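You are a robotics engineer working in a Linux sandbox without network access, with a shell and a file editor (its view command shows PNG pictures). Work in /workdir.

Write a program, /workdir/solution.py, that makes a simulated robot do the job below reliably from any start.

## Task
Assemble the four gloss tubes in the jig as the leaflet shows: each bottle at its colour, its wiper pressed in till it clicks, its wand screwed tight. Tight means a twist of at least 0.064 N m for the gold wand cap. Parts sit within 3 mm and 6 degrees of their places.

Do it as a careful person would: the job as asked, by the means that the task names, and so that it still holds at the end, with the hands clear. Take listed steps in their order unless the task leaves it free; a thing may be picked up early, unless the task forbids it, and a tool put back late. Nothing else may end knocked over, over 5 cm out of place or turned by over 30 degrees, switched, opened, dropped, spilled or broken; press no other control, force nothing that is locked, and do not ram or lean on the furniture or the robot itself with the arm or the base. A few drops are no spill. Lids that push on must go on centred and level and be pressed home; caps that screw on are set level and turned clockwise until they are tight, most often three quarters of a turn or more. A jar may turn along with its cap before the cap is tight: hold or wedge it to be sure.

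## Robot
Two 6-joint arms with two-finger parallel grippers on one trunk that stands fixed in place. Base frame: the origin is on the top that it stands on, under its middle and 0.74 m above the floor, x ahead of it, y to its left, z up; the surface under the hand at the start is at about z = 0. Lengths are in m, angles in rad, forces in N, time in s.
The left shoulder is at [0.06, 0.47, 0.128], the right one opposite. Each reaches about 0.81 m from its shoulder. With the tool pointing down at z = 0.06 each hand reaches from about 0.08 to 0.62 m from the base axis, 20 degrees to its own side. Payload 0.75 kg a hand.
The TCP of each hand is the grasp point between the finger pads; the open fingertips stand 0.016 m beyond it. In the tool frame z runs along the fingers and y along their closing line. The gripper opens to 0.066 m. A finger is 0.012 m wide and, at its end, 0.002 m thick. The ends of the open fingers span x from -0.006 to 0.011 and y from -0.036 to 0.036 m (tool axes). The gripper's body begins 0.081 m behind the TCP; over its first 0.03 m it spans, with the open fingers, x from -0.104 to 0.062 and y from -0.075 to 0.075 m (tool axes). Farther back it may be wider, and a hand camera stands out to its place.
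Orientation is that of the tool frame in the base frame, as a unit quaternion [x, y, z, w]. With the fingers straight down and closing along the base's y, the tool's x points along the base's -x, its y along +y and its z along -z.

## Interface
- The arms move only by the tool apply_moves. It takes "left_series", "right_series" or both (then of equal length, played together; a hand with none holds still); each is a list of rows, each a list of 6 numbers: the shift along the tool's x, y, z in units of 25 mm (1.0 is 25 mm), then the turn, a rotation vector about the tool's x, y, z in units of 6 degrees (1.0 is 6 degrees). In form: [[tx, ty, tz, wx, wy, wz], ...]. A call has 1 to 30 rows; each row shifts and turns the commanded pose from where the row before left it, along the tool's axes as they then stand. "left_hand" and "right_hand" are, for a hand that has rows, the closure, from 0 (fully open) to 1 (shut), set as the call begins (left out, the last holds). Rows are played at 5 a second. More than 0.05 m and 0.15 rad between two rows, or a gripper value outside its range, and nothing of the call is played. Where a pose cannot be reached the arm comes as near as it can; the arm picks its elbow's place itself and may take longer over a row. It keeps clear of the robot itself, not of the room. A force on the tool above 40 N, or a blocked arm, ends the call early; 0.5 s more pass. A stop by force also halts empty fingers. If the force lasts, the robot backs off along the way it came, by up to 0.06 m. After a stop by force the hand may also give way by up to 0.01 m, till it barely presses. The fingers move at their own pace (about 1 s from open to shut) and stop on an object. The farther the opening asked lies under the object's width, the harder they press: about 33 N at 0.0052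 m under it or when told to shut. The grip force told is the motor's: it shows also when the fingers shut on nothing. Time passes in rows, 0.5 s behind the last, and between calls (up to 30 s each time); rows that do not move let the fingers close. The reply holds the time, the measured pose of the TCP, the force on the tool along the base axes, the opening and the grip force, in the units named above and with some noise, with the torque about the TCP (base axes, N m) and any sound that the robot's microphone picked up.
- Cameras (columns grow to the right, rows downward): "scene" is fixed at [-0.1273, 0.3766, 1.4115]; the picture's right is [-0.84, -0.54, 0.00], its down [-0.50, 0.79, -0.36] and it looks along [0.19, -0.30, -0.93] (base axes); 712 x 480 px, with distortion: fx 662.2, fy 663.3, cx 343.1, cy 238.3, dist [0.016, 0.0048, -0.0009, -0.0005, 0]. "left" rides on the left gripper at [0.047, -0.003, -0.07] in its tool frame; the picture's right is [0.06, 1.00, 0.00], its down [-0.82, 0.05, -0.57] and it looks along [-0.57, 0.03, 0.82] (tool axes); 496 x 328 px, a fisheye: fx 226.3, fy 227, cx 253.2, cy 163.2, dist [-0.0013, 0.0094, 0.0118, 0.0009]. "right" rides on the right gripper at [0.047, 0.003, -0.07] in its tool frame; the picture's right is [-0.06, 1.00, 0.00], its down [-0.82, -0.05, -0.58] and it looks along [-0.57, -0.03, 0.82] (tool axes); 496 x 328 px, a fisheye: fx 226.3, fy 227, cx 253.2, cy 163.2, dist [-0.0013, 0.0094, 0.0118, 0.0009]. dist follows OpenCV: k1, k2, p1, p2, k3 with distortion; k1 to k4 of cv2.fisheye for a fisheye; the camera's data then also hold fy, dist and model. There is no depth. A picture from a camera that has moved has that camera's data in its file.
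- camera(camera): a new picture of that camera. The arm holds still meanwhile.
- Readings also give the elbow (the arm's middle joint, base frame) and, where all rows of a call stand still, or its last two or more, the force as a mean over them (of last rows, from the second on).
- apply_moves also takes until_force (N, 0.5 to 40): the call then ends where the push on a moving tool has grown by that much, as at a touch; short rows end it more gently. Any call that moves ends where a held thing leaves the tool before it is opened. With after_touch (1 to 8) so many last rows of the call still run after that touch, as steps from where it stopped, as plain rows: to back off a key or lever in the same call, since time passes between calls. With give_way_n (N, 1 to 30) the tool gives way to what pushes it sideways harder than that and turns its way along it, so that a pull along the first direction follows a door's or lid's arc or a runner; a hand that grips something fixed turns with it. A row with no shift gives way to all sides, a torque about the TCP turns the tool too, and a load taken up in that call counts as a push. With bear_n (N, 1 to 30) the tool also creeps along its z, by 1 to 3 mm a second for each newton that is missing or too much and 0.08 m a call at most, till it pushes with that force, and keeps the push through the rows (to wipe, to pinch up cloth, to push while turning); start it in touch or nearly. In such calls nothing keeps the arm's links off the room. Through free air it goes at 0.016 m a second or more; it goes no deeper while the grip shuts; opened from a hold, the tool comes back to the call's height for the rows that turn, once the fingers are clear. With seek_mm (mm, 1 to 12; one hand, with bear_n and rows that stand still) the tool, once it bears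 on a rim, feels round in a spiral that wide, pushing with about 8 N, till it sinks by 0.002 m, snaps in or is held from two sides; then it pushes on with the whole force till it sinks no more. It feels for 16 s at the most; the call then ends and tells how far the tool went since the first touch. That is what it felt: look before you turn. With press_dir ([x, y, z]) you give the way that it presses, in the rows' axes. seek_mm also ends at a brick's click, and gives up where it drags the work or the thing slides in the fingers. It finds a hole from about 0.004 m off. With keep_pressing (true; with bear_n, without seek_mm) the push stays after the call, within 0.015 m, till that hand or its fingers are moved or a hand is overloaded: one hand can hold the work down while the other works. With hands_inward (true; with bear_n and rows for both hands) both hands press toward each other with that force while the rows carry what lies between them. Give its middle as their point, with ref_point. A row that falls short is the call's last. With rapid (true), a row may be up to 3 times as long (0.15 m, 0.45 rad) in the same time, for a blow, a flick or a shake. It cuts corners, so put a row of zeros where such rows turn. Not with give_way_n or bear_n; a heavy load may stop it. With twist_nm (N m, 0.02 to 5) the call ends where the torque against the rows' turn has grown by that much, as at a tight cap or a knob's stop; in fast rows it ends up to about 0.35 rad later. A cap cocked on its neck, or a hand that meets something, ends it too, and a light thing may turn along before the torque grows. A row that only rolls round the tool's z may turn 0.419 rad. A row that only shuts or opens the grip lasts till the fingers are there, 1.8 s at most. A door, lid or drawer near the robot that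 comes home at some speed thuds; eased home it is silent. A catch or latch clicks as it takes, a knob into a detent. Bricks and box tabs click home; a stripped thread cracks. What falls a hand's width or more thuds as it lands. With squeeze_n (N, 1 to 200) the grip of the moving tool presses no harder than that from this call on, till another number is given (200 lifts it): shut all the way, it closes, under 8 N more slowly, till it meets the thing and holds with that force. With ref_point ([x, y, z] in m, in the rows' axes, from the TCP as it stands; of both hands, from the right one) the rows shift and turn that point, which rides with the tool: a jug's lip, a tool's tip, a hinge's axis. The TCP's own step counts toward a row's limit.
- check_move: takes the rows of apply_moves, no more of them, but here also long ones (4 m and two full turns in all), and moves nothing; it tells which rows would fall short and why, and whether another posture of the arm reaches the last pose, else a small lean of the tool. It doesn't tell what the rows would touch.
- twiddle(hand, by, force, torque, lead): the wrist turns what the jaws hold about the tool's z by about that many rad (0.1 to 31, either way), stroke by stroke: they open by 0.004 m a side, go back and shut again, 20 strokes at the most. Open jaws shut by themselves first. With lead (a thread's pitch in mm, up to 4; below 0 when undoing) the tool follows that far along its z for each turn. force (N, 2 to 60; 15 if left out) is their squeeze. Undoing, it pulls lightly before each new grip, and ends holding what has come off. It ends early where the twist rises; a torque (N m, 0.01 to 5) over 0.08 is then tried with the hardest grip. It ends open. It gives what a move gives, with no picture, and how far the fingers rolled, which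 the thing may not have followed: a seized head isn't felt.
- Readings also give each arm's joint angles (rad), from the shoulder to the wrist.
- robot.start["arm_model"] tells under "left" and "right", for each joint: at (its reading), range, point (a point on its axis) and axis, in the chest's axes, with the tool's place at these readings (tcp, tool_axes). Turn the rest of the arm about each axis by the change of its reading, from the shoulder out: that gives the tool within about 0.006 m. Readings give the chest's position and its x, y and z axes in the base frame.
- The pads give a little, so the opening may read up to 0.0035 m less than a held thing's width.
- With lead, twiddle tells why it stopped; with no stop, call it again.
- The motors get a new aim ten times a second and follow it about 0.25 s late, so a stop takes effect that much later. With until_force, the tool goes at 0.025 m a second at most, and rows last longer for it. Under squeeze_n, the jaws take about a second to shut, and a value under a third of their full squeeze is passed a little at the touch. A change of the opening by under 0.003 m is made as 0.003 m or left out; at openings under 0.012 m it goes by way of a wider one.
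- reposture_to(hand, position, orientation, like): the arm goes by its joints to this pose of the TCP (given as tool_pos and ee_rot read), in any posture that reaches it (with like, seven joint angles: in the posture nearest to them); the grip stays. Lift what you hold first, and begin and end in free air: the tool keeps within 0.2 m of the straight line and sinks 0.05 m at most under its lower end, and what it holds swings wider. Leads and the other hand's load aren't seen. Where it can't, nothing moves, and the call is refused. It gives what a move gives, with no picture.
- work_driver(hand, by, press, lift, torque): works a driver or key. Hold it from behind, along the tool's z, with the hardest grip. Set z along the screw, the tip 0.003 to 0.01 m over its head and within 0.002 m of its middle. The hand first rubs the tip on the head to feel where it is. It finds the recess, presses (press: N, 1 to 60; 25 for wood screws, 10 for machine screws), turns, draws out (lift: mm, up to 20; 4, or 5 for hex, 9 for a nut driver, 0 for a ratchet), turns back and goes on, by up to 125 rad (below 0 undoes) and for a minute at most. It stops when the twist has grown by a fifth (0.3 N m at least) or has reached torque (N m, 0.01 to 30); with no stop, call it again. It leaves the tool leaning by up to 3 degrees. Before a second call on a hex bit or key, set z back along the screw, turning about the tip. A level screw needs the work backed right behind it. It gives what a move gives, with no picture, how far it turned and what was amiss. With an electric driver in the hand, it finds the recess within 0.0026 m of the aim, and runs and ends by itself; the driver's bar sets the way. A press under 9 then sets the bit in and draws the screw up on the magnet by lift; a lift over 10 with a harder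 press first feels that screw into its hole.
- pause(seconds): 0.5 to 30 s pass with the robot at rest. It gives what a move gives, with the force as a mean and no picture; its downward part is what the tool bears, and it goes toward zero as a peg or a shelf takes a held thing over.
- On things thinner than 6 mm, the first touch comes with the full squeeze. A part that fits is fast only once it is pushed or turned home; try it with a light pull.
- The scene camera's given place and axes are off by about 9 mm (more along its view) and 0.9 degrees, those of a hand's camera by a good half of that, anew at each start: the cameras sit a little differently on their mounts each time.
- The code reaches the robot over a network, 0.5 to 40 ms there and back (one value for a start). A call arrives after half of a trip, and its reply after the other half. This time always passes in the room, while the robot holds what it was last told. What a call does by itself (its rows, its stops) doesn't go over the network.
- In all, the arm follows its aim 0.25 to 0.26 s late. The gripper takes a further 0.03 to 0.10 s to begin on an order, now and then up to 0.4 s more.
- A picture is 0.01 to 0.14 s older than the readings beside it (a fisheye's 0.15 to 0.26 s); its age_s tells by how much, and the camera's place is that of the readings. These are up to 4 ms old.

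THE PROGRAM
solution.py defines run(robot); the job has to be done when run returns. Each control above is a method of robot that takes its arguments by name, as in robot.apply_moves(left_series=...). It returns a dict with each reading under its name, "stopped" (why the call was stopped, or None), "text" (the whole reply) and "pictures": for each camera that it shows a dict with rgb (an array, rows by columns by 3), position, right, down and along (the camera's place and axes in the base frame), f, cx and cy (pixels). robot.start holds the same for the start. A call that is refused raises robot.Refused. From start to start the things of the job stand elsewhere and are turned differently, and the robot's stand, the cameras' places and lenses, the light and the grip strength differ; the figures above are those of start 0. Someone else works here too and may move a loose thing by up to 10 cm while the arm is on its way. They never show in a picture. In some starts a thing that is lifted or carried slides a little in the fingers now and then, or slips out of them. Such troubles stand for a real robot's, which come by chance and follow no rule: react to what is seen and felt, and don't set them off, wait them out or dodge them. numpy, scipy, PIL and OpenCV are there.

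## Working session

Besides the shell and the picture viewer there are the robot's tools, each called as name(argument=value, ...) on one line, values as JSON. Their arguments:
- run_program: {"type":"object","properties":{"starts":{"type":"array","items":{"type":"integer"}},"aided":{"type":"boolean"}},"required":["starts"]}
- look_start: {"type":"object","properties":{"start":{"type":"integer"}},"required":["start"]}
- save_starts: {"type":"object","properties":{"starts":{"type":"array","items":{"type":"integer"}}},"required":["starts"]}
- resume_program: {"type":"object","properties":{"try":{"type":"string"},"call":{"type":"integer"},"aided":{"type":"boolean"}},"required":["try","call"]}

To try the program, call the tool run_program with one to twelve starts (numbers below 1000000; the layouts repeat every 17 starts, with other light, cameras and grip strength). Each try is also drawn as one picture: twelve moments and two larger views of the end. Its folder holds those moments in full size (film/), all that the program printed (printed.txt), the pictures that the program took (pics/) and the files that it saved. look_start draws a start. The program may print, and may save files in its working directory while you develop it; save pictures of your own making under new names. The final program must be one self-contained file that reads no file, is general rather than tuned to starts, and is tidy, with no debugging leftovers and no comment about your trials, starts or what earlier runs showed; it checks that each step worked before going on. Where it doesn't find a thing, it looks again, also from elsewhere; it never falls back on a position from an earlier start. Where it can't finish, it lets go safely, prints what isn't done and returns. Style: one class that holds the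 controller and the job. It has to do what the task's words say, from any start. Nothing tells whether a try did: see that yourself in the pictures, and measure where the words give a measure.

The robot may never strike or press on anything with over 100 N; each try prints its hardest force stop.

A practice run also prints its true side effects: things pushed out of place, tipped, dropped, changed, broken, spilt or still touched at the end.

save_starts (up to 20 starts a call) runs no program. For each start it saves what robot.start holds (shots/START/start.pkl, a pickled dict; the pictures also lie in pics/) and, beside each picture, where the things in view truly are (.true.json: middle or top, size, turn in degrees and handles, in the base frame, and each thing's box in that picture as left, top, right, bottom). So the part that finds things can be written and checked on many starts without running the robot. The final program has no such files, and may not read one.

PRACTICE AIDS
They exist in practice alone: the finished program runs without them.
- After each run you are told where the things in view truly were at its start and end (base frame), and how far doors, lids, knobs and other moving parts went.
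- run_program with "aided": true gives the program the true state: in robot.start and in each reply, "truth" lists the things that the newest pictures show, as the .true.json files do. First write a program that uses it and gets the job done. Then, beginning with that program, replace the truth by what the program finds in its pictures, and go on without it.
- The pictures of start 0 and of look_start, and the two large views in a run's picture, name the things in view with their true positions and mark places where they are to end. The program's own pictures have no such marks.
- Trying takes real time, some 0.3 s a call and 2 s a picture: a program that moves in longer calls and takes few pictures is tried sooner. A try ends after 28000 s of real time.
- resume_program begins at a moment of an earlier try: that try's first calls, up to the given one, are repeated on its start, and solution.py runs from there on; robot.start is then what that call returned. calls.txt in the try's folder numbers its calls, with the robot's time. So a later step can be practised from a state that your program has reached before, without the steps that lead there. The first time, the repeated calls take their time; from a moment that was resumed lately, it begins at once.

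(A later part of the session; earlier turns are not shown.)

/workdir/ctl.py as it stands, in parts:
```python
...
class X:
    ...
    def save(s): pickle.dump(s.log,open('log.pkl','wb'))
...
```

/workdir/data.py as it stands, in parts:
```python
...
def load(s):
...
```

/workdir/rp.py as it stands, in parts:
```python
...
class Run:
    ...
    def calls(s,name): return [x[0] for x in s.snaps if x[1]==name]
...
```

run_program(starts=[72,73,75,77,79,80,81,82,83,84], aided=true)

```text
start 72: the program ran to its end; ended at 1305 s after 966 calls; force stops 0; side effects: none; picture: runs/020_start72/film.png
truly, at the start (base frame, m): capping jig middle [0.268, 0.073, 0.017], turned -90.0 degrees; pink gloss bottle middle [0.354, 0.208, 0.037], turned 33.0 degrees; red gloss bottle middle [0.18, 0.392, 0.037], turned 62.0 degrees; orange gloss bottle middle [0.123, 0.296, 0.037], turned -2.0 degrees; purple gloss bottle middle [0.326, 0.357, 0.043], turned -88.0 degrees; neck wiper middle [0.16, -0.066, 0.006], turned 81.0 degrees; gold wand cap middle [0.283, -0.095, 0.011], turned 157.0 degrees; neck wiper middle [0.237, -0.2, 0.014], turned -176.0 degrees; gold wand cap middle [0.307, -0.365, 0.01], turned 144.0 degrees; neck wiper middle [0.152, -0.314, 0.006], turned 133.0 degrees; gold wand cap middle [0.371, -0.161, 0.011], turned -13.0 degrees; neck wiper middle [0.154, -0.234, 0.006], turned -95.0 degrees; gold wand cap middle [0.38, -0.336, 0.011], turned -95.0 degrees; wand rack middle [0.288, -0.198, 0.034], turned -90.0 degrees; gloss tube leaflet middle [0.539, 0.033, 0.133], turned -92.0 degrees; bottle board middle [0.295, 0.324, 0.008], turned -88.0 degrees
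truly, at the end (base frame, m): capping jig middle [0.268, 0.073, 0.017], turned -90.0 degrees; pink gloss bottle middle [0.276, 0.16, 0.047], turned 0.0 degrees; red gloss bottle middle [0.276, 0.102, 0.047], turned 89.0 degrees; orange gloss bottle middle [0.276, 0.044, 0.047], turned -1.0 degrees; purple gloss bottle middle [0.276, -0.014, 0.047], turned 179.0 degrees; gold wand cap middle [0.276, 0.16, 0.061], turned 142.0 degrees; gold wand cap middle [0.276, -0.014, 0.061], turned -151.0 degrees; gold wand cap middle [0.276, 0.102, 0.061], turned -128.0 degrees; gold wand cap middle [0.276, 0.044, 0.061], turned -160.0 degrees; bottle board middle [0.295, 0.324, 0.008], turned -88.0 degrees; wand rack middle [0.288, -0.197, 0.034], turned -90.0 degrees; black hose plug middle [0.421, -0.407, 0.007], turned 0.0 degrees; blue air hose middle [0.443, 0.441, 0.004]; black air hose middle [0.443, -0.295, 0.004]; black hose plug middle [0.465, -0.407, 0.007], turned 0.0 degrees; blue hose plug middle [0.421, 0.552, 0.007], turned 180.0 degrees
The purple tube is finished.
The orange tube is finished.
The red tube is finished.
The pink tube is finished.

start 73: the program ran to its end; ended at 1440 s after 1053 calls; force stops 0; side effects: none; picture: runs/020_start73/film.png
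truly, at the start (base frame, m): capping jig middle [0.218, 0.023, 0.017], turned -90.0 degrees; pink gloss bottle middle [0.331, 0.189, 0.037], turned -1.0 degrees; red gloss bottle middle [0.192, 0.301, 0.043], turned -83.0 degrees; orange gloss bottle middle [0.199, 0.237, 0.043], turned -83.0 degrees; purple gloss bottle middle [0.255, 0.309, 0.043], turned -83.0 degrees; neck wiper middle [0.133, -0.107, 0.006], turned 71.0 degrees; gold wand cap middle [0.372, -0.242, 0.011], turned 112.0 degrees; neck wiper middle [0.105, -0.231, 0.006], turned -34.0 degrees; gold wand cap middle [0.294, 0.096, 0.011], turned -30.0 degrees; neck wiper middle [0.108, -0.276, 0.006], turned -105.0 degrees; gold wand cap middle [0.099, -0.198, 0.011], turned 46.0 degrees; neck wiper middle [0.165, -0.301, 0.014], turned -167.0 degrees; gold wand cap middle [0.368, -0.093, 0.011], turned 30.0 degrees; gloss tube leaflet middle [0.482, 0.017, 0.133], turned -85.0 degrees; wand rack middle [0.214, -0.248, 0.034], turned -91.0 degrees; black air hose middle [0.393, -0.345, 0.004]
truly, at the end (base frame, m): capping jig middle [0.218, 0.023, 0.017], turned -90.0 degrees; pink gloss bottle middle [0.226, 0.11, 0.047], turned 0.0 degrees; red gloss bottle middle [0.226, 0.052, 0.047], turned -90.0 degrees; orange gloss bottle middle [0.226, -0.006, 0.047], turned -91.0 degrees; purple gloss bottle middle [0.226, -0.064, 0.047], turned 179.0 degrees; gold wand cap middle [0.226, 0.11, 0.061], turned -85.0 degrees; gold wand cap middle [0.226, 0.052, 0.061], turned 54.0 degrees; gold wand cap middle [0.226, -0.006, 0.061], turned -85.0 degrees; gold wand cap middle [0.226, -0.064, 0.061], turned 66.0 degrees; wand rack middle [0.214, -0.248, 0.034], turned -91.0 degrees; bottle board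 middle [0.227, 0.275, 0.008], turned -83.0 degrees; blue air hose middle [0.393, 0.39, 0.004]; black air hose middle [0.393, -0.345, 0.004]; black hose plug middle [0.371, -0.457, 0.007], turned 0.0 degrees; blue hose plug middle [0.371, 0.502, 0.007], turned 180.0 degrees; black hose plug middle [0.415, -0.457, 0.007], turned 0.0 degrees
Setback: the wiper doesn't show straight in the orange tube
Setback: the wiper is not between the fingers
Setback: the wand may have slid in the fingers
The purple tube is finished.
The orange tube is finished.
The red tube is finished.
The pink tube is finished.

start 75: the program ran to its end; ended at 1230 s after 1016 calls; force stops 0; side effects: none; picture: runs/020_start75/film.png
truly, at the start (base frame, m): capping jig middle [0.318, 0.023, 0.017], turned -90.0 degrees; pink gloss bottle middle [0.395, 0.222, 0.043], turned -73.0 degrees; red gloss bottle middle [0.156, 0.334, 0.037], turned 28.0 degrees; orange gloss bottle middle [0.186, 0.165, 0.037], turned -43.0 degrees; purple gloss bottle middle [0.377, 0.283, 0.043], turned -73.0 degrees; neck wiper middle [0.14, -0.13, 0.006], turned -100.0 degrees; gold wand cap middle [0.421, -0.313, 0.011], turned 146.0 degrees; neck wiper middle [0.281, -0.204, 0.014], turned -171.0 degrees; gold wand cap middle [0.33, -0.386, 0.011], turned -67.0 degrees; neck wiper middle [0.164, -0.381, 0.006], turned -64.0 degrees; gold wand cap middle [0.415, -0.349, 0.011], turned 137.0 degrees; neck wiper middle [0.215, -0.284, 0.006], turned 53.0 degrees; gold wand cap middle [0.378, -0.04, 0.011], turned 144.0 degrees; wand rack middle [0.338, -0.248, 0.034], turned -90.0 degrees; black air hose middle [0.493, -0.345, 0.004]; gloss tube leaflet middle [0.573, 0.047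, 0.133], turned -89.0 degrees
truly, at the end (base frame, m): capping jig middle [0.318, 0.023, 0.017], turned -90.0 degrees; pink gloss bottle middle [0.326, 0.11, 0.047], turned -90.0 degrees; red gloss bottle middle [0.326, 0.052, 0.047], turned -91.0 degrees; orange gloss bottle middle [0.326, -0.006, 0.047], turned -91.0 degrees; purple gloss bottle middle [0.326, -0.064, 0.047], turned -91.0 degrees; gold wand cap middle [0.326, -0.006, 0.061], turned 171.0 degrees; gold wand cap middle [0.326, 0.11, 0.061], turned -174.0 degrees; gold wand cap middle [0.326, 0.052, 0.061], turned 54.0 degrees; gold wand cap middle [0.326, -0.064, 0.061], turned 146.0 degrees; wand rack middle [0.337, -0.248, 0.034], turned -90.0 degrees; bottle board middle [0.354, 0.243, 0.008], turned -73.0 degrees; black hose plug middle [0.471, -0.457, 0.007], turned 0.0 degrees; black air hose middle [0.493, -0.345, 0.004]; blue air hose middle [0.493, 0.39, 0.004]; black hose plug middle [0.515, -0.457, 0.007], turned 0.0 degrees; blue hose plug middle [0.515, 0.502, 0.007], turned -180.0 degrees
Setback: the wand may have slid in the fingers
The purple tube is finished.
The orange tube is finished.
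The red tube is finished.
The pink tube is finished.

start 77: the program ran to its end; ended at 1361 s after 1008 calls; force stops 0; side effects: none; picture: runs/020_start77/film.png
truly, at the start (base frame, m): capping jig middle [0.168, 0.073, 0.017], turned -90.0 degrees; pink gloss bottle middle [0.22, 0.28, 0.043], turned -90.0 degrees; red gloss bottle middle [-0.038, 0.302, 0.037], turned 1.0 degrees; orange gloss bottle middle [0.053, 0.178, 0.037], turned -14.0 degrees; purple gloss bottle middle [0.22, 0.344, 0.043], turned -90.0 degrees; neck wiper middle [0.182, -0.149, 0.014], turned 81.0 degrees; gold wand cap middle [0.163, -0.257, 0.019], turned 144.0 degrees; neck wiper middle [0.087, -0.291, 0.006], turned 141.0 degrees; gold wand cap middle [0.284, -0.312, 0.011], turned -129.0 degrees; neck wiper middle [0.119, -0.333, 0.006], turned -160.0 degrees; gold wand cap middle [0.294, -0.1, 0.011], turned -28.0 degrees; neck wiper middle [0.019, -0.282, 0.006], turned -144.0 degrees; gold wand cap middle [0.317, -0.194, 0.011], turned 74.0 degrees; gloss tube leaflet middle [0.418, 0.077, 0.133], turned -86.0 degrees; black hose plug middle [0.365, -0.407, 0.007], turned 0.0 degrees; black hose plug middle [0.406, -0.407, 0.007], turned 0.0 degrees
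truly, at the end (base frame, m): capping jig middle [0.168, 0.073, 0.017], turned -90.0 degrees; pink gloss bottle middle [0.176, 0.16, 0.047], turned -90.0 degrees; red gloss bottle middle [0.176, 0.102, 0.047], turned 89.0 degrees; orange gloss bottle middle [0.176, 0.044, 0.047], turned -1.0 degrees; purple gloss bottle middle [0.176, -0.014, 0.047], turned -90.0 degrees; gold wand cap middle [0.176, 0.16, 0.061], turned -157.0 degrees; gold wand cap middle [0.176, 0.102, 0.061], turned 22.0 degrees; gold wand cap middle [0.176, -0.014, 0.061], turned 69.0 degrees; gold wand cap middle [0.176, 0.044, 0.061], turned 65.0 degrees; black hose plug middle [0.321, -0.407, 0.007], turned 0.0 degrees; bottle board middle [0.187, 0.313, 0.008], turned -90.0 degrees; black air hose middle [0.343, -0.295, 0.004]; black hose plug middle [0.365, -0.407, 0.007], turned 0.0 degrees; blue air hose middle [0.343, 0.44, 0.004]; wand rack middle [0.176, -0.2, 0.034], turned -88.0 degrees; black hose plug middle [0.406, -0.407, 0.007], turned 0.0 degrees
The purple tube is finished.
The orange tube is finished.
The red tube is finished.
The pink tube is finished.

start 79: the program ran to its end; ended at 1226 s after 958 calls; force stops 0; side effects: none; picture: runs/020_start79/film.png
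truly, at the start (base frame, m): capping jig middle [0.168, 0.073, 0.017], turned -90.0 degrees; pink gloss bottle middle [0.223, 0.282, 0.043], turned -87.0 degrees; red gloss bottle middle [-0.055, 0.32, 0.037], turned -115.0 degrees; orange gloss bottle middle [0.069, 0.208, 0.037], turned 131.0 degrees; purple gloss bottle middle [0.219, 0.345, 0.043], turned -87.0 degrees; neck wiper middle [0.07, -0.051, 0.006], turned 44.0 degrees; gold wand cap middle [0.111, 0.175, 0.01], turned 47.0 degrees; neck wiper middle [0.153, -0.172, 0.014], turned -90.0 degrees; gold wand cap middle [0.34, -0.248, 0.011], turned 28.0 degrees; neck wiper middle [0.068, -0.185, 0.006], turned 71.0 degrees; gold wand cap middle [0.087, -0.11, 0.01], turned -12.0 degrees; neck wiper middle [0.064, -0.294, 0.006], turned -155.0 degrees; gold wand cap middle [0.214, -0.352, 0.01], turned -4.0 degrees; gloss tube leaflet middle [0.431, 0.089, 0.133], turned -85.0 degrees; wand rack middle [0.188, -0.198, 0.034], turned -90.0 degrees; black air hose middle [0.343, -0.295, 0.004]
truly, at the end (base frame, m): capping jig middle [0.168, 0.073, 0.017], turned -90.0 degrees; pink gloss bottle middle [0.176, 0.16, 0.047], turned -91.0 degrees; red gloss bottle middle [0.176, 0.102, 0.047], turned -91.0 degrees; orange gloss bottle middle [0.176, 0.044, 0.047], turned 180.0 degrees; purple gloss bottle middle [0.176, -0.014, 0.047], turned -90.0 degrees; gold wand cap middle [0.176, -0.014, 0.061], turned 44.0 degrees; gold wand cap middle [0.176, 0.044, 0.061], turned -155.0 degrees; gold wand cap middle [0.176, 0.16, 0.061], turned -173.0 degrees; gold wand cap middle [0.176, 0.102, 0.061], turned -46.0 degrees; black hose plug middle [0.321, -0.409, 0.007], turned 5.0 degrees; bottle board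 middle [0.188, 0.312, 0.008], turned -86.0 degrees; black air hose middle [0.338, -0.298, 0.004]; blue air hose middle [0.343, 0.44, 0.004]; black hose plug middle [0.368, -0.409, 0.007], turned 3.0 degrees; wand rack middle [0.188, -0.2, 0.034], turned -89.0 degrees; black hose plug middle [0.406, -0.407, 0.007], turned 0.0 degrees
The purple tube is finished.
The orange tube is finished.
The red tube is finished.
The pink tube is finished.

start 80: the program ran to its end; ended at 1220 s after 946 calls; force stops 0; side effects: none; picture: runs/020_start80/film.png
truly, at the start (base frame, m): capping jig middle [0.268, 0.023, 0.017], turned -90.0 degrees; pink gloss bottle middle [0.347, 0.118, 0.037], turned 178.0 degrees; red gloss bottle middle [0.256, 0.294, 0.043], turned -90.0 degrees; orange gloss bottle middle [0.145, 0.072, 0.037], turned 76.0 degrees; purple gloss bottle middle [0.32, 0.294, 0.043], turned -90.0 degrees; neck wiper middle [0.278, -0.201, 0.014], turned 88.0 degrees; gold wand cap middle [0.274, -0.116, 0.011], turned 99.0 degrees; neck wiper middle [0.236, -0.258, 0.014], turned 33.0 degrees; gold wand cap middle [0.356, -0.315, 0.011], turned -6.0 degrees; neck wiper middle [0.18, -0.279, 0.006], turned -133.0 degrees; gold wand cap middle [0.352, -0.379, 0.01], turned 18.0 degrees; neck wiper middle [0.264, -0.338, 0.014], turned 77.0 degrees; gold wand cap middle [0.182, -0.161, 0.01], turned -128.0 degrees; gloss tube leaflet middle [0.527, 0.003, 0.133], turned -105.0 degrees; wand rack middle [0.288, -0.248, 0.034], turned -90.0 degrees; bottle board middle [0.288, 0.262, 0.008], turned -90.0 degrees
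truly, at the end (base frame, m): capping jig middle [0.268, 0.023, 0.017], turned -90.0 degrees; pink gloss bottle middle [0.276, 0.11, 0.047], turned 179.0 degrees; red gloss bottle middle [0.276, 0.052, 0.047], turned -91.0 degrees; orange gloss bottle middle [0.276, -0.006, 0.047], turned 89.0 degrees; purple gloss bottle middle [0.276, -0.064, 0.047], turned 179.0 degrees; gold wand cap middle [0.276, 0.052, 0.061], turned 98.0 degrees; gold wand cap middle [0.276, 0.11, 0.061], turned -128.0 degrees; gold wand cap middle [0.276, -0.006, 0.061], turned -133.0 degrees; gold wand cap middle [0.276, -0.064, 0.061], turned 78.0 degrees; wand rack middle [0.288, -0.248, 0.034], turned -90.0 degrees; bottle board middle [0.287, 0.263, 0.008], turned -89.0 degrees; blue air hose middle [0.443, 0.39, 0.004]; black hose plug middle [0.421, -0.457, 0.007], turned 0.0 degrees; black air hose middle [0.443, -0.345, 0.004]; blue hose plug middle [0.421, 0.502, 0.007], turned 180.0 degrees; blue hose plug middle [0.465, 0.502, 0.007], turned -180.0 degrees
The purple tube is finished.
The orange tube is finished.
The red tube is finished.
The pink tube is finished.

start 81: the program ran to its end; ended at 1339 s after 1009 calls; force stops 0; side effects: none; picture: runs/020_start81/film.png
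truly, at the start (base frame, m): capping jig middle [0.218, 0.023, 0.017], turned -90.0 degrees; pink gloss bottle middle [0.308, 0.246, 0.043], turned -54.0 degrees; red gloss bottle middle [0.01, 0.299, 0.037], turned -157.0 degrees; orange gloss bottle middle [0.07, 0.191, 0.037], turned -175.0 degrees; purple gloss bottle middle [0.271, 0.298, 0.043], turned -54.0 degrees; neck wiper middle [0.041, -0.155, 0.006], turned -134.0 degrees; gold wand cap middle [0.308, -0.265, 0.01], turned 99.0 degrees; neck wiper middle [0.123, -0.278, 0.006], turned -175.0 degrees; gold wand cap middle [0.281, -0.026, 0.01], turned -118.0 degrees; neck wiper middle [0.08, -0.325, 0.006], turned -18.0 degrees; gold wand cap middle [0.288, -0.409, 0.011], turned -88.0 degrees; neck wiper middle [0.144, -0.33, 0.006], turned 175.0 degrees; gold wand cap middle [0.193, -0.119, 0.011], turned 101.0 degrees; gloss tube leaflet middle [0.483, 0.042, 0.133], turned -91.0 degrees; wand rack middle [0.238, -0.248, 0.034], turned -90.0 degrees; black air hose middle [0.393, -0.345, 0.004]
truly, at the end (base frame, m): capping jig middle [0.218, 0.023, 0.017], turned -90.0 degrees; pink gloss bottle middle [0.226, 0.11, 0.047], turned -90.0 degrees; red gloss bottle middle [0.226, 0.052, 0.047], turned -91.0 degrees; orange gloss bottle middle [0.226, -0.006, 0.047], turned -91.0 degrees; purple gloss bottle middle [0.226, -0.064, 0.047], turned -91.0 degrees; gold wand cap middle [0.226, 0.11, 0.061], turned 38.0 degrees; gold wand cap middle [0.226, -0.064, 0.061], turned 59.0 degrees; gold wand cap middle [0.226, -0.006, 0.061], turned -134.0 degrees; gold wand cap middle [0.226, 0.052, 0.061], turned -66.0 degrees; wand rack middle [0.238, -0.248, 0.034], turned -90.0 degrees; bottle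 board middle [0.263, 0.253, 0.008], turned -54.0 degrees; blue air hose middle [0.393, 0.391, 0.004]; black air hose middle [0.393, -0.345, 0.004]; black hose plug middle [0.371, -0.457, 0.007], turned 0.0 degrees; blue hose plug middle [0.371, 0.502, 0.007], turned 180.0 degrees; black hose plug middle [0.415, -0.457, 0.007], turned 0.0 degrees
Setback: the wand is not where it was
The purple tube is finished.
The orange tube is finished.
The red tube is finished.
The pink tube is finished.

start 82: the program ran to its end; ended at 1243 s after 940 calls; force stops 0; side effects: none; picture: runs/020_start82/film.png
truly, at the start (base frame, m): capping jig middle [0.218, 0.073, 0.017], turned -90.0 degrees; pink gloss bottle middle [0.331, 0.206, 0.037], turned 47.0 degrees; red gloss bottle middle [0.195, 0.358, 0.043], turned -92.0 degrees; orange gloss bottle middle [0.193, 0.294, 0.043], turned -92.0 degrees; purple gloss bottle middle [0.259, 0.356, 0.043], turned -92.0 degrees; gold wand cap middle [0.323, -0.155, 0.01], turned -117.0 degrees; gold wand cap middle [0.381, -0.209, 0.011], turned -108.0 degrees; neck wiper middle [0.19, -0.184, 0.014], turned -54.0 degrees; gold wand cap middle [0.306, 0.003, 0.01], turned -100.0 degrees; neck wiper middle [0.13, -0.33, 0.006], turned -61.0 degrees; gold wand cap middle [0.249, -0.134, 0.018], turned -90.0 degrees; wand rack middle [0.238, -0.198, 0.034], turned -90.0 degrees; gloss tube leaflet middle [0.496, 0.055, 0.133], turned -85.0 degrees; black air hose middle [0.393, -0.295, 0.004]; bottle board middle [0.226, 0.325, 0.008], turned -92.0 degrees; black air hose middle [0.478, -0.295, 0.004]
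truly, at the end (base frame, m): capping jig middle [0.218, 0.073, 0.017], turned -90.0 degrees; pink gloss bottle middle [0.226, 0.16, 0.047], turned 0.0 degrees; red gloss bottle middle [0.226, 0.102, 0.047], turned -91.0 degrees; orange gloss bottle middle [0.226, 0.044, 0.047], turned -91.0 degrees; purple gloss bottle middle [0.226, -0.014, 0.047], turned -91.0 degrees; gold wand cap middle [0.226, 0.044, 0.061], turned -47.0 degrees; gold wand cap middle [0.226, 0.102, 0.061], turned 141.0 degrees; gold wand cap middle [0.226, -0.014, 0.061], turned 44.0 degrees; gold wand cap middle [0.226, 0.16, 0.061], turned -127.0 degrees; bottle board middle [0.226, 0.326, 0.008], turned -92.0 degrees; black hose plug middle [0.371, -0.407, 0.007], turned 0.0 degrees; wand rack middle [0.238, -0.198, 0.034], turned -90.0 degrees; blue air hose middle [0.393, 0.441, 0.004]; black air hose middle [0.393, -0.295, 0.004]; black hose plug middle [0.415, -0.407, 0.007], turned -1.0 degrees; black hose plug middle [0.456, -0.407, 0.007], turned 0.0 degrees
The purple tube is finished.
The orange tube is finished.
The red tube is finished.
The pink tube is finished.

start 83: the program ran to its end; ended at 1240 s after 935 calls; force stops 0; side effects: none; picture: runs/020_start83/film.png
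truly, at the start (base frame, m): capping jig middle [0.218, 0.023, 0.017], turned -90.0 degrees; pink gloss bottle middle [0.319, 0.192, 0.037], turned -113.0 degrees; red gloss bottle middle [0.183, 0.297, 0.043], turned -83.0 degrees; orange gloss bottle middle [0.191, 0.234, 0.043], turned -83.0 degrees; purple gloss bottle middle [0.247, 0.305, 0.043], turned -83.0 degrees; neck wiper middle [0.146, -0.174, 0.006], turned -155.0 degrees; gold wand cap middle [0.304, 0.05, 0.01], turned 83.0 degrees; neck wiper middle [0.208, -0.205, 0.014], turned -134.0 degrees; gold wand cap middle [0.248, -0.164, 0.018], turned 72.0 degrees; neck wiper middle [0.111, -0.216, 0.006], turned -161.0 degrees; gold wand cap middle [0.232, -0.352, 0.011], turned -129.0 degrees; neck wiper middle [0.085, -0.349, 0.006], turned -102.0 degrees; gold wand cap middle [0.311, -0.336, 0.011], turned 150.0 degrees; gloss tube leaflet middle [0.494, 0.037, 0.133], turned -87.0 degrees; wand rack middle [0.238, -0.248, 0.034], turned -90.0 degrees; black air hose middle [0.393, -0.345, 0.004]
truly, at the end (base frame, m): capping jig middle [0.218, 0.023, 0.017], turned -90.0 degrees; pink gloss bottle middle [0.226, 0.11, 0.047], turned -90.0 degrees; red gloss bottle middle [0.226, 0.052, 0.047], turned -91.0 degrees; orange gloss bottle middle [0.226, -0.006, 0.047], turned -90.0 degrees; purple gloss bottle middle [0.226, -0.064, 0.047], turned 179.0 degrees; gold wand cap middle [0.226, -0.006, 0.061], turned -14.0 degrees; gold wand cap middle [0.226, 0.11, 0.061], turned 142.0 degrees; gold wand cap middle [0.226, -0.064, 0.061], turned -156.0 degrees; gold wand cap middle [0.226, 0.052, 0.061], turned -54.0 degrees; wand rack middle [0.24, -0.247, 0.034], turned -91.0 degrees; bottle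 board middle [0.218, 0.271, 0.008], turned -83.0 degrees; black air hose middle [0.393, -0.345, 0.004]; blue air hose middle [0.393, 0.391, 0.004]; black hose plug middle [0.371, -0.457, 0.007], turned 0.0 degrees; black hose plug middle [0.415, -0.457, 0.007], turned 0.0 degrees; blue hose plug middle [0.371, 0.502, 0.007], turned 180.0 degrees
Setback: the wand may have slid in the fingers
The purple tube is finished.
The orange tube is finished.
The red tube is finished.
The pink tube is finished.

start 84: the program ran to its end; ended at 1276 s after 990 calls; force stops 0; side effects: none; picture: runs/020_start84/film.png
truly, at the start (base frame, m): capping jig middle [0.268, 0.073, 0.017], turned -90.0 degrees; pink gloss bottle middle [0.364, 0.163, 0.037], turned 87.0 degrees; red gloss bottle middle [0.159, 0.359, 0.037], turned 19.0 degrees; orange gloss bottle middle [0.119, 0.154, 0.037], turned -103.0 degrees; purple gloss bottle middle [0.322, 0.348, 0.043], turned -93.0 degrees; neck wiper middle [0.26, -0.145, 0.014], turned -109.0 degrees; gold wand cap middle [0.228, -0.115, 0.015], turned 169.0 degrees; neck wiper middle [0.123, -0.289, 0.006], turned -116.0 degrees; gold wand cap middle [0.27, -0.07, 0.01], turned 173.0 degrees; neck wiper middle [0.182, -0.215, 0.006], turned -85.0 degrees; gold wand cap middle [0.36, 0.074, 0.01], turned -113.0 degrees; neck wiper middle [0.167, -0.274, 0.006], turned 77.0 degrees; gold wand cap middle [0.297, -0.32, 0.019], turned -167.0 degrees; gloss tube leaflet middle [0.528, 0.048, 0.133], turned -89.0 degrees; wand rack middle [0.288, -0.198, 0.034], turned -90.0 degrees; bottle board middle [0.289, 0.318, 0.008], turned -93.0 degrees
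truly, at the end (base frame, m): capping jig middle [0.268, 0.073, 0.017], turned -90.0 degrees; pink gloss bottle middle [0.276, 0.16, 0.047], turned 89.0 degrees; red gloss bottle middle [0.276, 0.102, 0.047], turned -90.0 degrees; orange gloss bottle middle [0.276, 0.044, 0.047], turned -91.0 degrees; purple gloss bottle middle [0.276, -0.014, 0.047], turned 179.0 degrees; gold wand cap middle [0.276, 0.044, 0.061], turned -91.0 degrees; gold wand cap middle [0.276, 0.16, 0.061], turned -174.0 degrees; gold wand cap middle [0.276, -0.014, 0.061], turned 150.0 degrees; gold wand cap middle [0.276, 0.102, 0.061], turned -156.0 degrees; bottle board middle [0.288, 0.318, 0.008], turned -92.0 degrees; wand rack middle [0.288, -0.198, 0.034], turned -90.0 degrees; black hose plug middle [0.421, -0.407, 0.007], turned 0.0 degrees; black air hose middle [0.443, -0.295, 0.004]; blue air hose middle [0.443, 0.441, 0.004]; blue hose plug middle [0.421, 0.552, 0.007], turned 180.0 degrees; blue air hose middle [0.528, 0.441, 0.004]
Setback: the wiper is not where it was
The purple tube is finished.
The orange tube is finished.
The red tube is finished.
The pink tube is finished.
```

```bash
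cd /workdir; ls runs/019_start72/pics | grep png | tail -40 | tr '\n' ' '; cat runs/019_start72/pics/$(ls runs/019_start72/pics | grep json | tail -1); echo; cat > b2.py <<'E'
import sys,glob,json,numpy as np
def pics(run):
    F=sorted((f for f in glob.glob('runs/%s/pics/*.png'%run) if '/000_' not in f),key=lambda f:int(f.split('/')[-1].split('_')[0]))
    C=[l.split() for l in open('runs/%s/calls.txt'%run) if 'camera' in l]
    assert len(F)==len(C)
    return [(int(c[0]),float(c[1]),f) for c,f in zip(C,F)]
if __name__=='__main__':
    for c,t,f in pics(sys.argv[1]):
        if int(sys.argv[2])<=c<=int(sys.argv[3]):
            j=json.load(open(f[:-3]+'json')); print(c,t,f.split('/')[-1],np.round(np.array(j['position'])*1e3))
E
python b2.py 019_start72 650 1100
```

```text
528_right.png 531_right.png 535_right.png 549_right.png 552_right.png 556_right.png 568_right.png 580_right.png 584_right.png 594_right.png 597_right.png 600_right.png 614_right.png 617_right.png 624_right.png 633_right.png 644_right.png 647_right.png 657_right.png 660_right.png 663_right.png 680_right.png 685_right.png 688_right.png 698_right.png 711_right.png 715_right.png 723_right.png 726_right.png 729_right.png 748_right.png 752_right.png 759_right.png 835_right.png 839_left.png 842_left.png 915_left.png 918_left.png 922_left.png 998_left.png {"position": [0.294, 0.1341, 0.2199], "right": [0.8454, -0.5322, 0.0464], "down": [-0.4577, -0.6766, 0.5769], "along": [-0.2756, -0.5088, -0.8155], "f": 226.3, "cx": 253.2, "cy": 163.2, "fy": 227.0, "dist": [-0.0013, 0.0094, 0.0118, 0.0009], "model": "fisheye", "age_s": 0.246}
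660 979.8 711_right.png [ 267. -153.  149.]
663 983.8 715_right.png [ 270. -153.   94.]
671 995.2 723_right.png [255. 125. 268.]
674 999.2 726_right.png [254. 126. 272.]
677 1006.7 729_right.png [254. 124. 239.]
696 1027.7 748_right.png [254. 127. 217.]
699 1036.6 752_right.png [292. -69. 224.]
706 1045.2 759_right.png [292. -70. 201.]
781 1114.5 835_right.png [308. -64. 218.]
785 1125.6 839_left.png [281.  82. 220.]
788 1131.3 842_left.png [284.  81. 203.]
860 1199.3 915_left.png [222.  43. 218.]
863 1205.8 918_left.png [226.  84. 212.]
866 1211.7 922_left.png [225.  84. 201.]
941 1283.7 998_left.png [294. 134. 220.]
944 1289.2 1001_left.png [303. 131. 201.]
963 1310.3 1020_left.png [252.  57. 225.]
966 1316.7 1023_left.png [254. 113. 220.]
970 1322.8 1027_left.png [254. 112. 200.]
1041 1389.4 1099_left.png [236. 165. 211.]
```

```bash
cd /workdir && python - <<'E'
from PIL import Image
import numpy as np
d='runs/019_start72/pics/'
F=['915_left','918_left','922_left','998_left','1001_left','1020_left']
ims=[np.array(Image.open(d+f+'.png').convert('RGB')) for f in F]
Image.fromarray(np.vstack([np.hstack(ims[:3]),np.hstack(ims[3:])])).save('viz/a.png')
E
sed -n 864,966p runs/019_start72/calls.txt | awk '{printf "%s:%s ", $1,$2} END{print ""}'; ls runs/019_start72/film
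```

```text
864:1210.6 865:1211.6 866:1211.7 867:1216.7 868:1217.5 869:1218.2 870:1218.9 871:1219.6 872:1220.4 873:1221.7 874:1222.4 875:1223.1 876:1224.5 877:1225.2 878:1225.9 879:1226.6 880:1227.3 881:1228.1 882:1228.8 883:1229.5 884:1230.2 885:1231.0 886:1231.7 887:1232.4 888:1233.1 889:1233.9 890:1234.6 891:1235.3 892:1236.0 893:1236.8 894:1237.7 895:1241.2 896:1241.9 897:1242.7 898:1243.4 899:1244.1 900:1245.9 901:1246.7 902:1247.4 903:1248.1 904:1248.8 905:1249.5 906:1250.3 907:1251.0 908:1251.7 909:1252.5 910:1253.2 911:1253.9 912:1254.6 913:1255.3 914:1256.1 915:1256.8 916:1257.5 917:1258.2 918:1259.3 919:1262.9 920:1263.6 921:1264.3 922:1265.0 923:1265.8 924:1266.5 925:1267.8 926:1268.6 927:1269.3 928:1270.1 929:1270.8 930:1271.5 931:1272.2 932:1273.0 933:1273.7 934:1274.9 935:1276.1 936:1277.4 937:1278.3 938:1279.4 939:1282.7 940:1283.7 941:1283.7 942:1288.2 943:1289.2 944:1289.2 945:1294.0 946:1294.8 947:1295.5 948:1296.2 949:1296.9 950:1298.2 951:1300.7 952:1301.4 953:1302.1 954:1303.4 955:1304.2 956:1304.9 957:1305.6 958:1306.3 959:1307.3 960:1308.2 961:1309.3 962:1310.3 963:1310.3 964:1315.6 965:1316.7 966:1316.7 
00_0s.png
01_40s.png
02_85s.png
03_171s.png
04_236s.png
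05_326s.png
06_451s.png
07_627s.png
08_815s.png
09_1036s.png
10_1211s.png
11_1395s.png
```

View /workdir/viz/a.png

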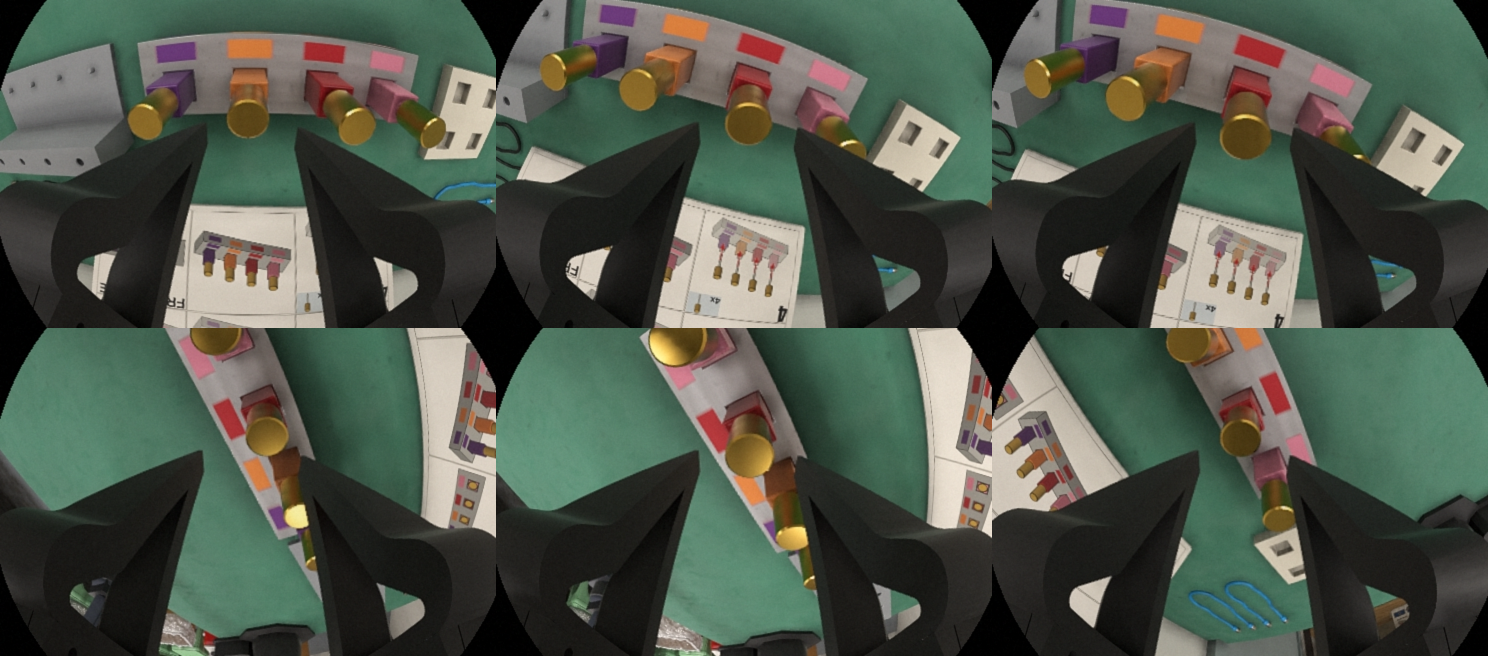

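```bash
cd /workdir && cat > solution.py <<'E'
def run(robot):
    print(robot.start['text'])
    for hand in ('left','right'):
        r=robot.camera(camera=hand)
    print([(t['name'],t['centre'],t['yaw'],t['tilt']) for t in r.get('truth') or []])
    r=robot.camera(camera='scene')
    print([(t['name'],t['centre'],t['yaw'],t['tilt']) for t in r.get('truth') or [] if 'hose' not in t['name']])
E
python b2.py 019_start75 330 560; sed -n 380,520p runs/019_start75/calls.txt | awk '{printf "%s:%.1f%s ", $1,$2-p,($4=="camera"?"C":""); p=$2} END{print ""}'; awk 'NF>4' runs/019_start75/calls.txt | head
```

```text
332 419.1 367_right.png [331.  75. 191.]
347 431.4 383_right.png [332.  74. 208.]
350 442.0 386_right.png [ 170. -384.  193.]
354 446.5 391_right.png [ 170. -381.  124.]
363 457.9 400_right.png [331. 111. 222.]
368 463.0 405_right.png [327. 108. 193.]
382 475.0 420_right.png [331. 107. 207.]
385 480.9 423_right.png [322. -22. 210.]
389 486.3 427_right.png [320. -25. 189.]
402 500.4 441_right.png [329.  35. 211.]
407 506.8 446_right.png [332.  35. 192.]
419 524.4 459_left.png [282.  56. 206.]
423 530.1 463_left.png [282.  55. 185.]
436 542.7 476_left.png [284. 114. 202.]
439 547.4 479_left.png [284. 116. 187.]
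451 570.0 492_left.png [434.  43. 137.]
454 574.6 495_left.png [432.  41.  87.]
468 592.2 510_left.png [272. -47. 282.]
471 595.9 513_left.png [271. -47. 282.]
477 604.4 519_left.png [274. -46. 246.]
490 619.4 533_left.png [273. -47. 221.]
494 639.0 537_right.png [ 487. -218.  146.]
497 643.0 541_right.png [ 485. -224.   95.]
509 659.4 553_right.png [206. -22. 284.]
512 663.9 556_right.png [330. -50. 284.]
517 672.3 561_right.png [325. -62. 248.]
531 688.5 576_right.png [326. -58. 231.]
534 704.5 579_right.png [ 489. -272.  143.]
539 709.8 584_right.png [ 488. -274.   91.]
554 730.7 600_right.png [284.  40. 283.]
557 734.7 603_right.png [285.  39. 284.]
560 741.7 606_right.png [288.  40. 246.]
380:474.0 381:1.0 382:0.0C 383:4.8 384:1.0 385:0.1C 386:3.7 387:0.7 388:1.0 389:0.0C 390:4.0 391:1.2 392:0.7 393:0.7 394:0.8 395:0.7 396:0.7 397:0.8 398:0.7 399:1.3 400:1.5 401:1.0 402:0.0C 403:4.0 404:0.7 405:0.7 406:1.0 407:0.0C 408:4.0 409:0.9 410:0.7 411:0.7 412:0.7 413:0.7 414:0.7 415:1.5 416:3.9 417:2.8 418:1.0 419:0.0C 420:4.0 421:0.7 422:1.0 423:0.0C 424:3.2 425:0.7 426:0.7 427:0.7 428:0.7 429:0.7 430:0.7 431:0.7 432:0.8 433:1.3 434:1.4 435:1.0 436:0.0C 437:3.7 438:1.0 439:0.0C 440:3.1 441:0.7 442:0.7 443:0.7 444:0.8 445:0.6 446:0.8 447:0.7 448:1.1 449:12.3 450:1.1 451:0.0C 452:3.6 453:1.0 454:0.0C 455:1.3 456:0.8 457:0.7 458:0.7 459:0.7 460:0.9 461:0.7 462:0.7 463:0.7 464:1.1 465:1.5 466:6.8 467:1.0 468:0.0C 469:2.7 470:1.0 471:0.0C 472:5.2 473:0.7 474:0.7 475:0.9 476:1.0 477:0.0C 478:4.5 479:0.7 480:0.9 481:0.9 482:1.1 483:1.1 484:1.1 485:0.9 486:0.8 487:0.9 488:1.1 489:1.0 490:0.0C 491:14.1 492:4.5 493:1.0 494:0.0C 495:2.9 496:1.1 497:0.0C 498:1.1 499:0.7 500:0.7 501:0.7 502:0.8 503:0.9 504:0.7 505:1.1 506:1.5 507:7.2 508:1.0 509:0.0C 510:3.5 511:1.0 512:0.0C 513:5.9 514:0.8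 515:0.7 516:1.0 517:0.0C 518:5.0 519:0.8 520:0.7 
```

resume_program(try="019_start72", call=936, aided=true)

```text
start 72: the program ran to its end; ended at 1277 s after 3 calls; force stops 0; side effects: gloss wand2 is still touched; picture: runs/021_start72/film.png
truly, at the start (base frame, m): capping jig middle [0.268, 0.073, 0.017], turned -90.0 degrees; pink gloss bottle middle [0.354, 0.208, 0.037], turned 33.0 degrees; red gloss bottle middle [0.18, 0.392, 0.037], turned 62.0 degrees; orange gloss bottle middle [0.123, 0.296, 0.037], turned -2.0 degrees; purple gloss bottle middle [0.326, 0.357, 0.043], turned -88.0 degrees; neck wiper middle [0.16, -0.066, 0.006], turned 81.0 degrees; gold wand cap middle [0.283, -0.095, 0.011], turned 157.0 degrees; neck wiper middle [0.237, -0.2, 0.014], turned -176.0 degrees; gold wand cap middle [0.307, -0.365, 0.01], turned 144.0 degrees; neck wiper middle [0.152, -0.314, 0.006], turned 133.0 degrees; gold wand cap middle [0.371, -0.161, 0.011], turned -13.0 degrees; neck wiper middle [0.154, -0.234, 0.006], turned -95.0 degrees; gold wand cap middle [0.38, -0.336, 0.011], turned -95.0 degrees; wand rack middle [0.288, -0.198, 0.034], turned -90.0 degrees; gloss tube leaflet middle [0.539, 0.033, 0.133], turned -92.0 degrees; bottle board middle [0.295, 0.324, 0.008], turned -88.0 degrees
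truly, at the end (base frame, m): capping jig middle [0.274, 0.072, 0.017], turned -93.0 degrees; pink gloss bottle middle [0.286, 0.158, 0.047], turned -3.0 degrees; red gloss bottle middle [0.284, 0.099, 0.048], turned 87.0 degrees; orange gloss bottle middle [0.28, 0.042, 0.047], turned -3.0 degrees; purple gloss bottle middle [0.277, -0.016, 0.047], turned 177.0 degrees; gold wand cap middle [0.286, 0.158, 0.067], turned 140.0 degrees; gold wand cap middle [0.277, -0.016, 0.061], turned -152.0 degrees; gold wand cap middle [0.285, 0.098, 0.062], turned -146.0 degrees; bottle board middle [0.295, 0.324, 0.008], turned -88.0 degrees; gloss tube leaflet middle [0.539, 0.033, 0.133], turned -92.0 degrees; wand rack middle [0.288, -0.197, 0.034], turned -90.0 degrees; black hose plug middle [0.421, -0.407, 0.007], turned 0.0 degrees; black air hose middle [0.443, -0.295, 0.004]; black hose plug middle [0.465, -0.407, 0.007], turned 0.0 degrees; black hose plug middle [0.506, -0.407, 0.007], turned 0.0 degrees; black air hose middle [0.528, -0.295, 0.004]
t: 1277.4
left_tool_pos: [0.274, 0.0952, 0.1089]
left_ee_rot: [0.406, 0.914, -0.002, 0.029]
left_ft_force: [0.8, 1.2, 0.4]
left_moment: [0.01, 0.16, 0.11]
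left_grip_width: 0.015
left_gripper_force: 18.2
left_joint angles: [1.066, 0.265, 0.0, 1.621, -0.033, 1.204, 0.241]
left_elbow: [0.1258, 0.351, 0.402]
right_tool_pos: [0.2655, -0.362, 0.2389]
right_ee_rot: [-0.243, 0.97, 0.0, 0.009]
right_ft_force: [0.0, 0.0, 0.8]
right_moment: [-0.04, 0.01, -0.01]
right_grip_width: 0.0375
right_gripper_force: 0.1
right_joint angles: [0.489, -0.429, 0.0, 1.957, -0.005, 1.599, -0.003]
right_elbow: [-0.0032, -0.503, 0.4261]
left joints allow a turn about the tool's z of: [3.142, -2.793]
chest position: [0.0, -0.0001, 0.1282]
chest axes: [[1.0, 0.0, 0.0], [0.0, 1.0, 0.0], [0.0, 0.0, 1.0]]
[('capping jig', [0.274, 0.072, 0.017], -93.0, 0), ('pink gloss bottle', [0.286, 0.158, 0.047], -3.0, 0), ('red gloss bottle', [0.284, 0.099, 0.048], 87.0, 4), ('orange gloss bottle', [0.28, 0.042, 0.047], -3.0, 0), ('neck wiper', [0.286, 0.158, 0.078], 50.0, 0), ('gold wand cap', [0.286, 0.158, 0.067], 140.0, 0), ('neck wiper', [0.277, -0.016, 0.078], 137.0, 0), ('gold wand cap', [0.277, -0.016, 0.061], -152.0, 0), ('neck wiper', [0.286, 0.097, 0.08], 83.0, 4), ('gold wand cap', [0.285, 0.098, 0.062], -146.0, 4), ('neck wiper', [0.28, 0.042, 0.078], -145.0, 0), ('gold wand cap', [0.28, 0.042, 0.061], -156.0, 0), ('bottle board', [0.295, 0.324, 0.008], -88.0, 0), ('gloss tube leaflet', [0.539, 0.033, 0.133], -92.0, 0), ('wand rack', [0.288, -0.197, 0.034], -90.0, 0), ('black hose plug', [0.421, -0.407, 0.007], 0.0, 90)]
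[('capping jig', [0.274, 0.072, 0.017], -93.0, 0), ('pink gloss bottle', [0.286, 0.158, 0.047], -3.0, 0), ('red gloss bottle', [0.284, 0.099, 0.048], 87.0, 4), ('orange gloss bottle', [0.28, 0.042, 0.047], -3.0, 0), ('purple gloss bottle', [0.277, -0.016, 0.047], 177.0, 0), ('gold wand cap', [0.286, 0.158, 0.067], 140.0, 0), ('gold wand cap', [0.277, -0.016, 0.061], -152.0, 0), ('gold wand cap', [0.285, 0.098, 0.062], -146.0, 4), ('bottle board', [0.295, 0.324, 0.008], -88.0, 0), ('gloss tube leaflet', [0.539, 0.033, 0.133], -92.0, 0), ('wand rack', [0.288, -0.197, 0.034], -90.0, 0)]
```

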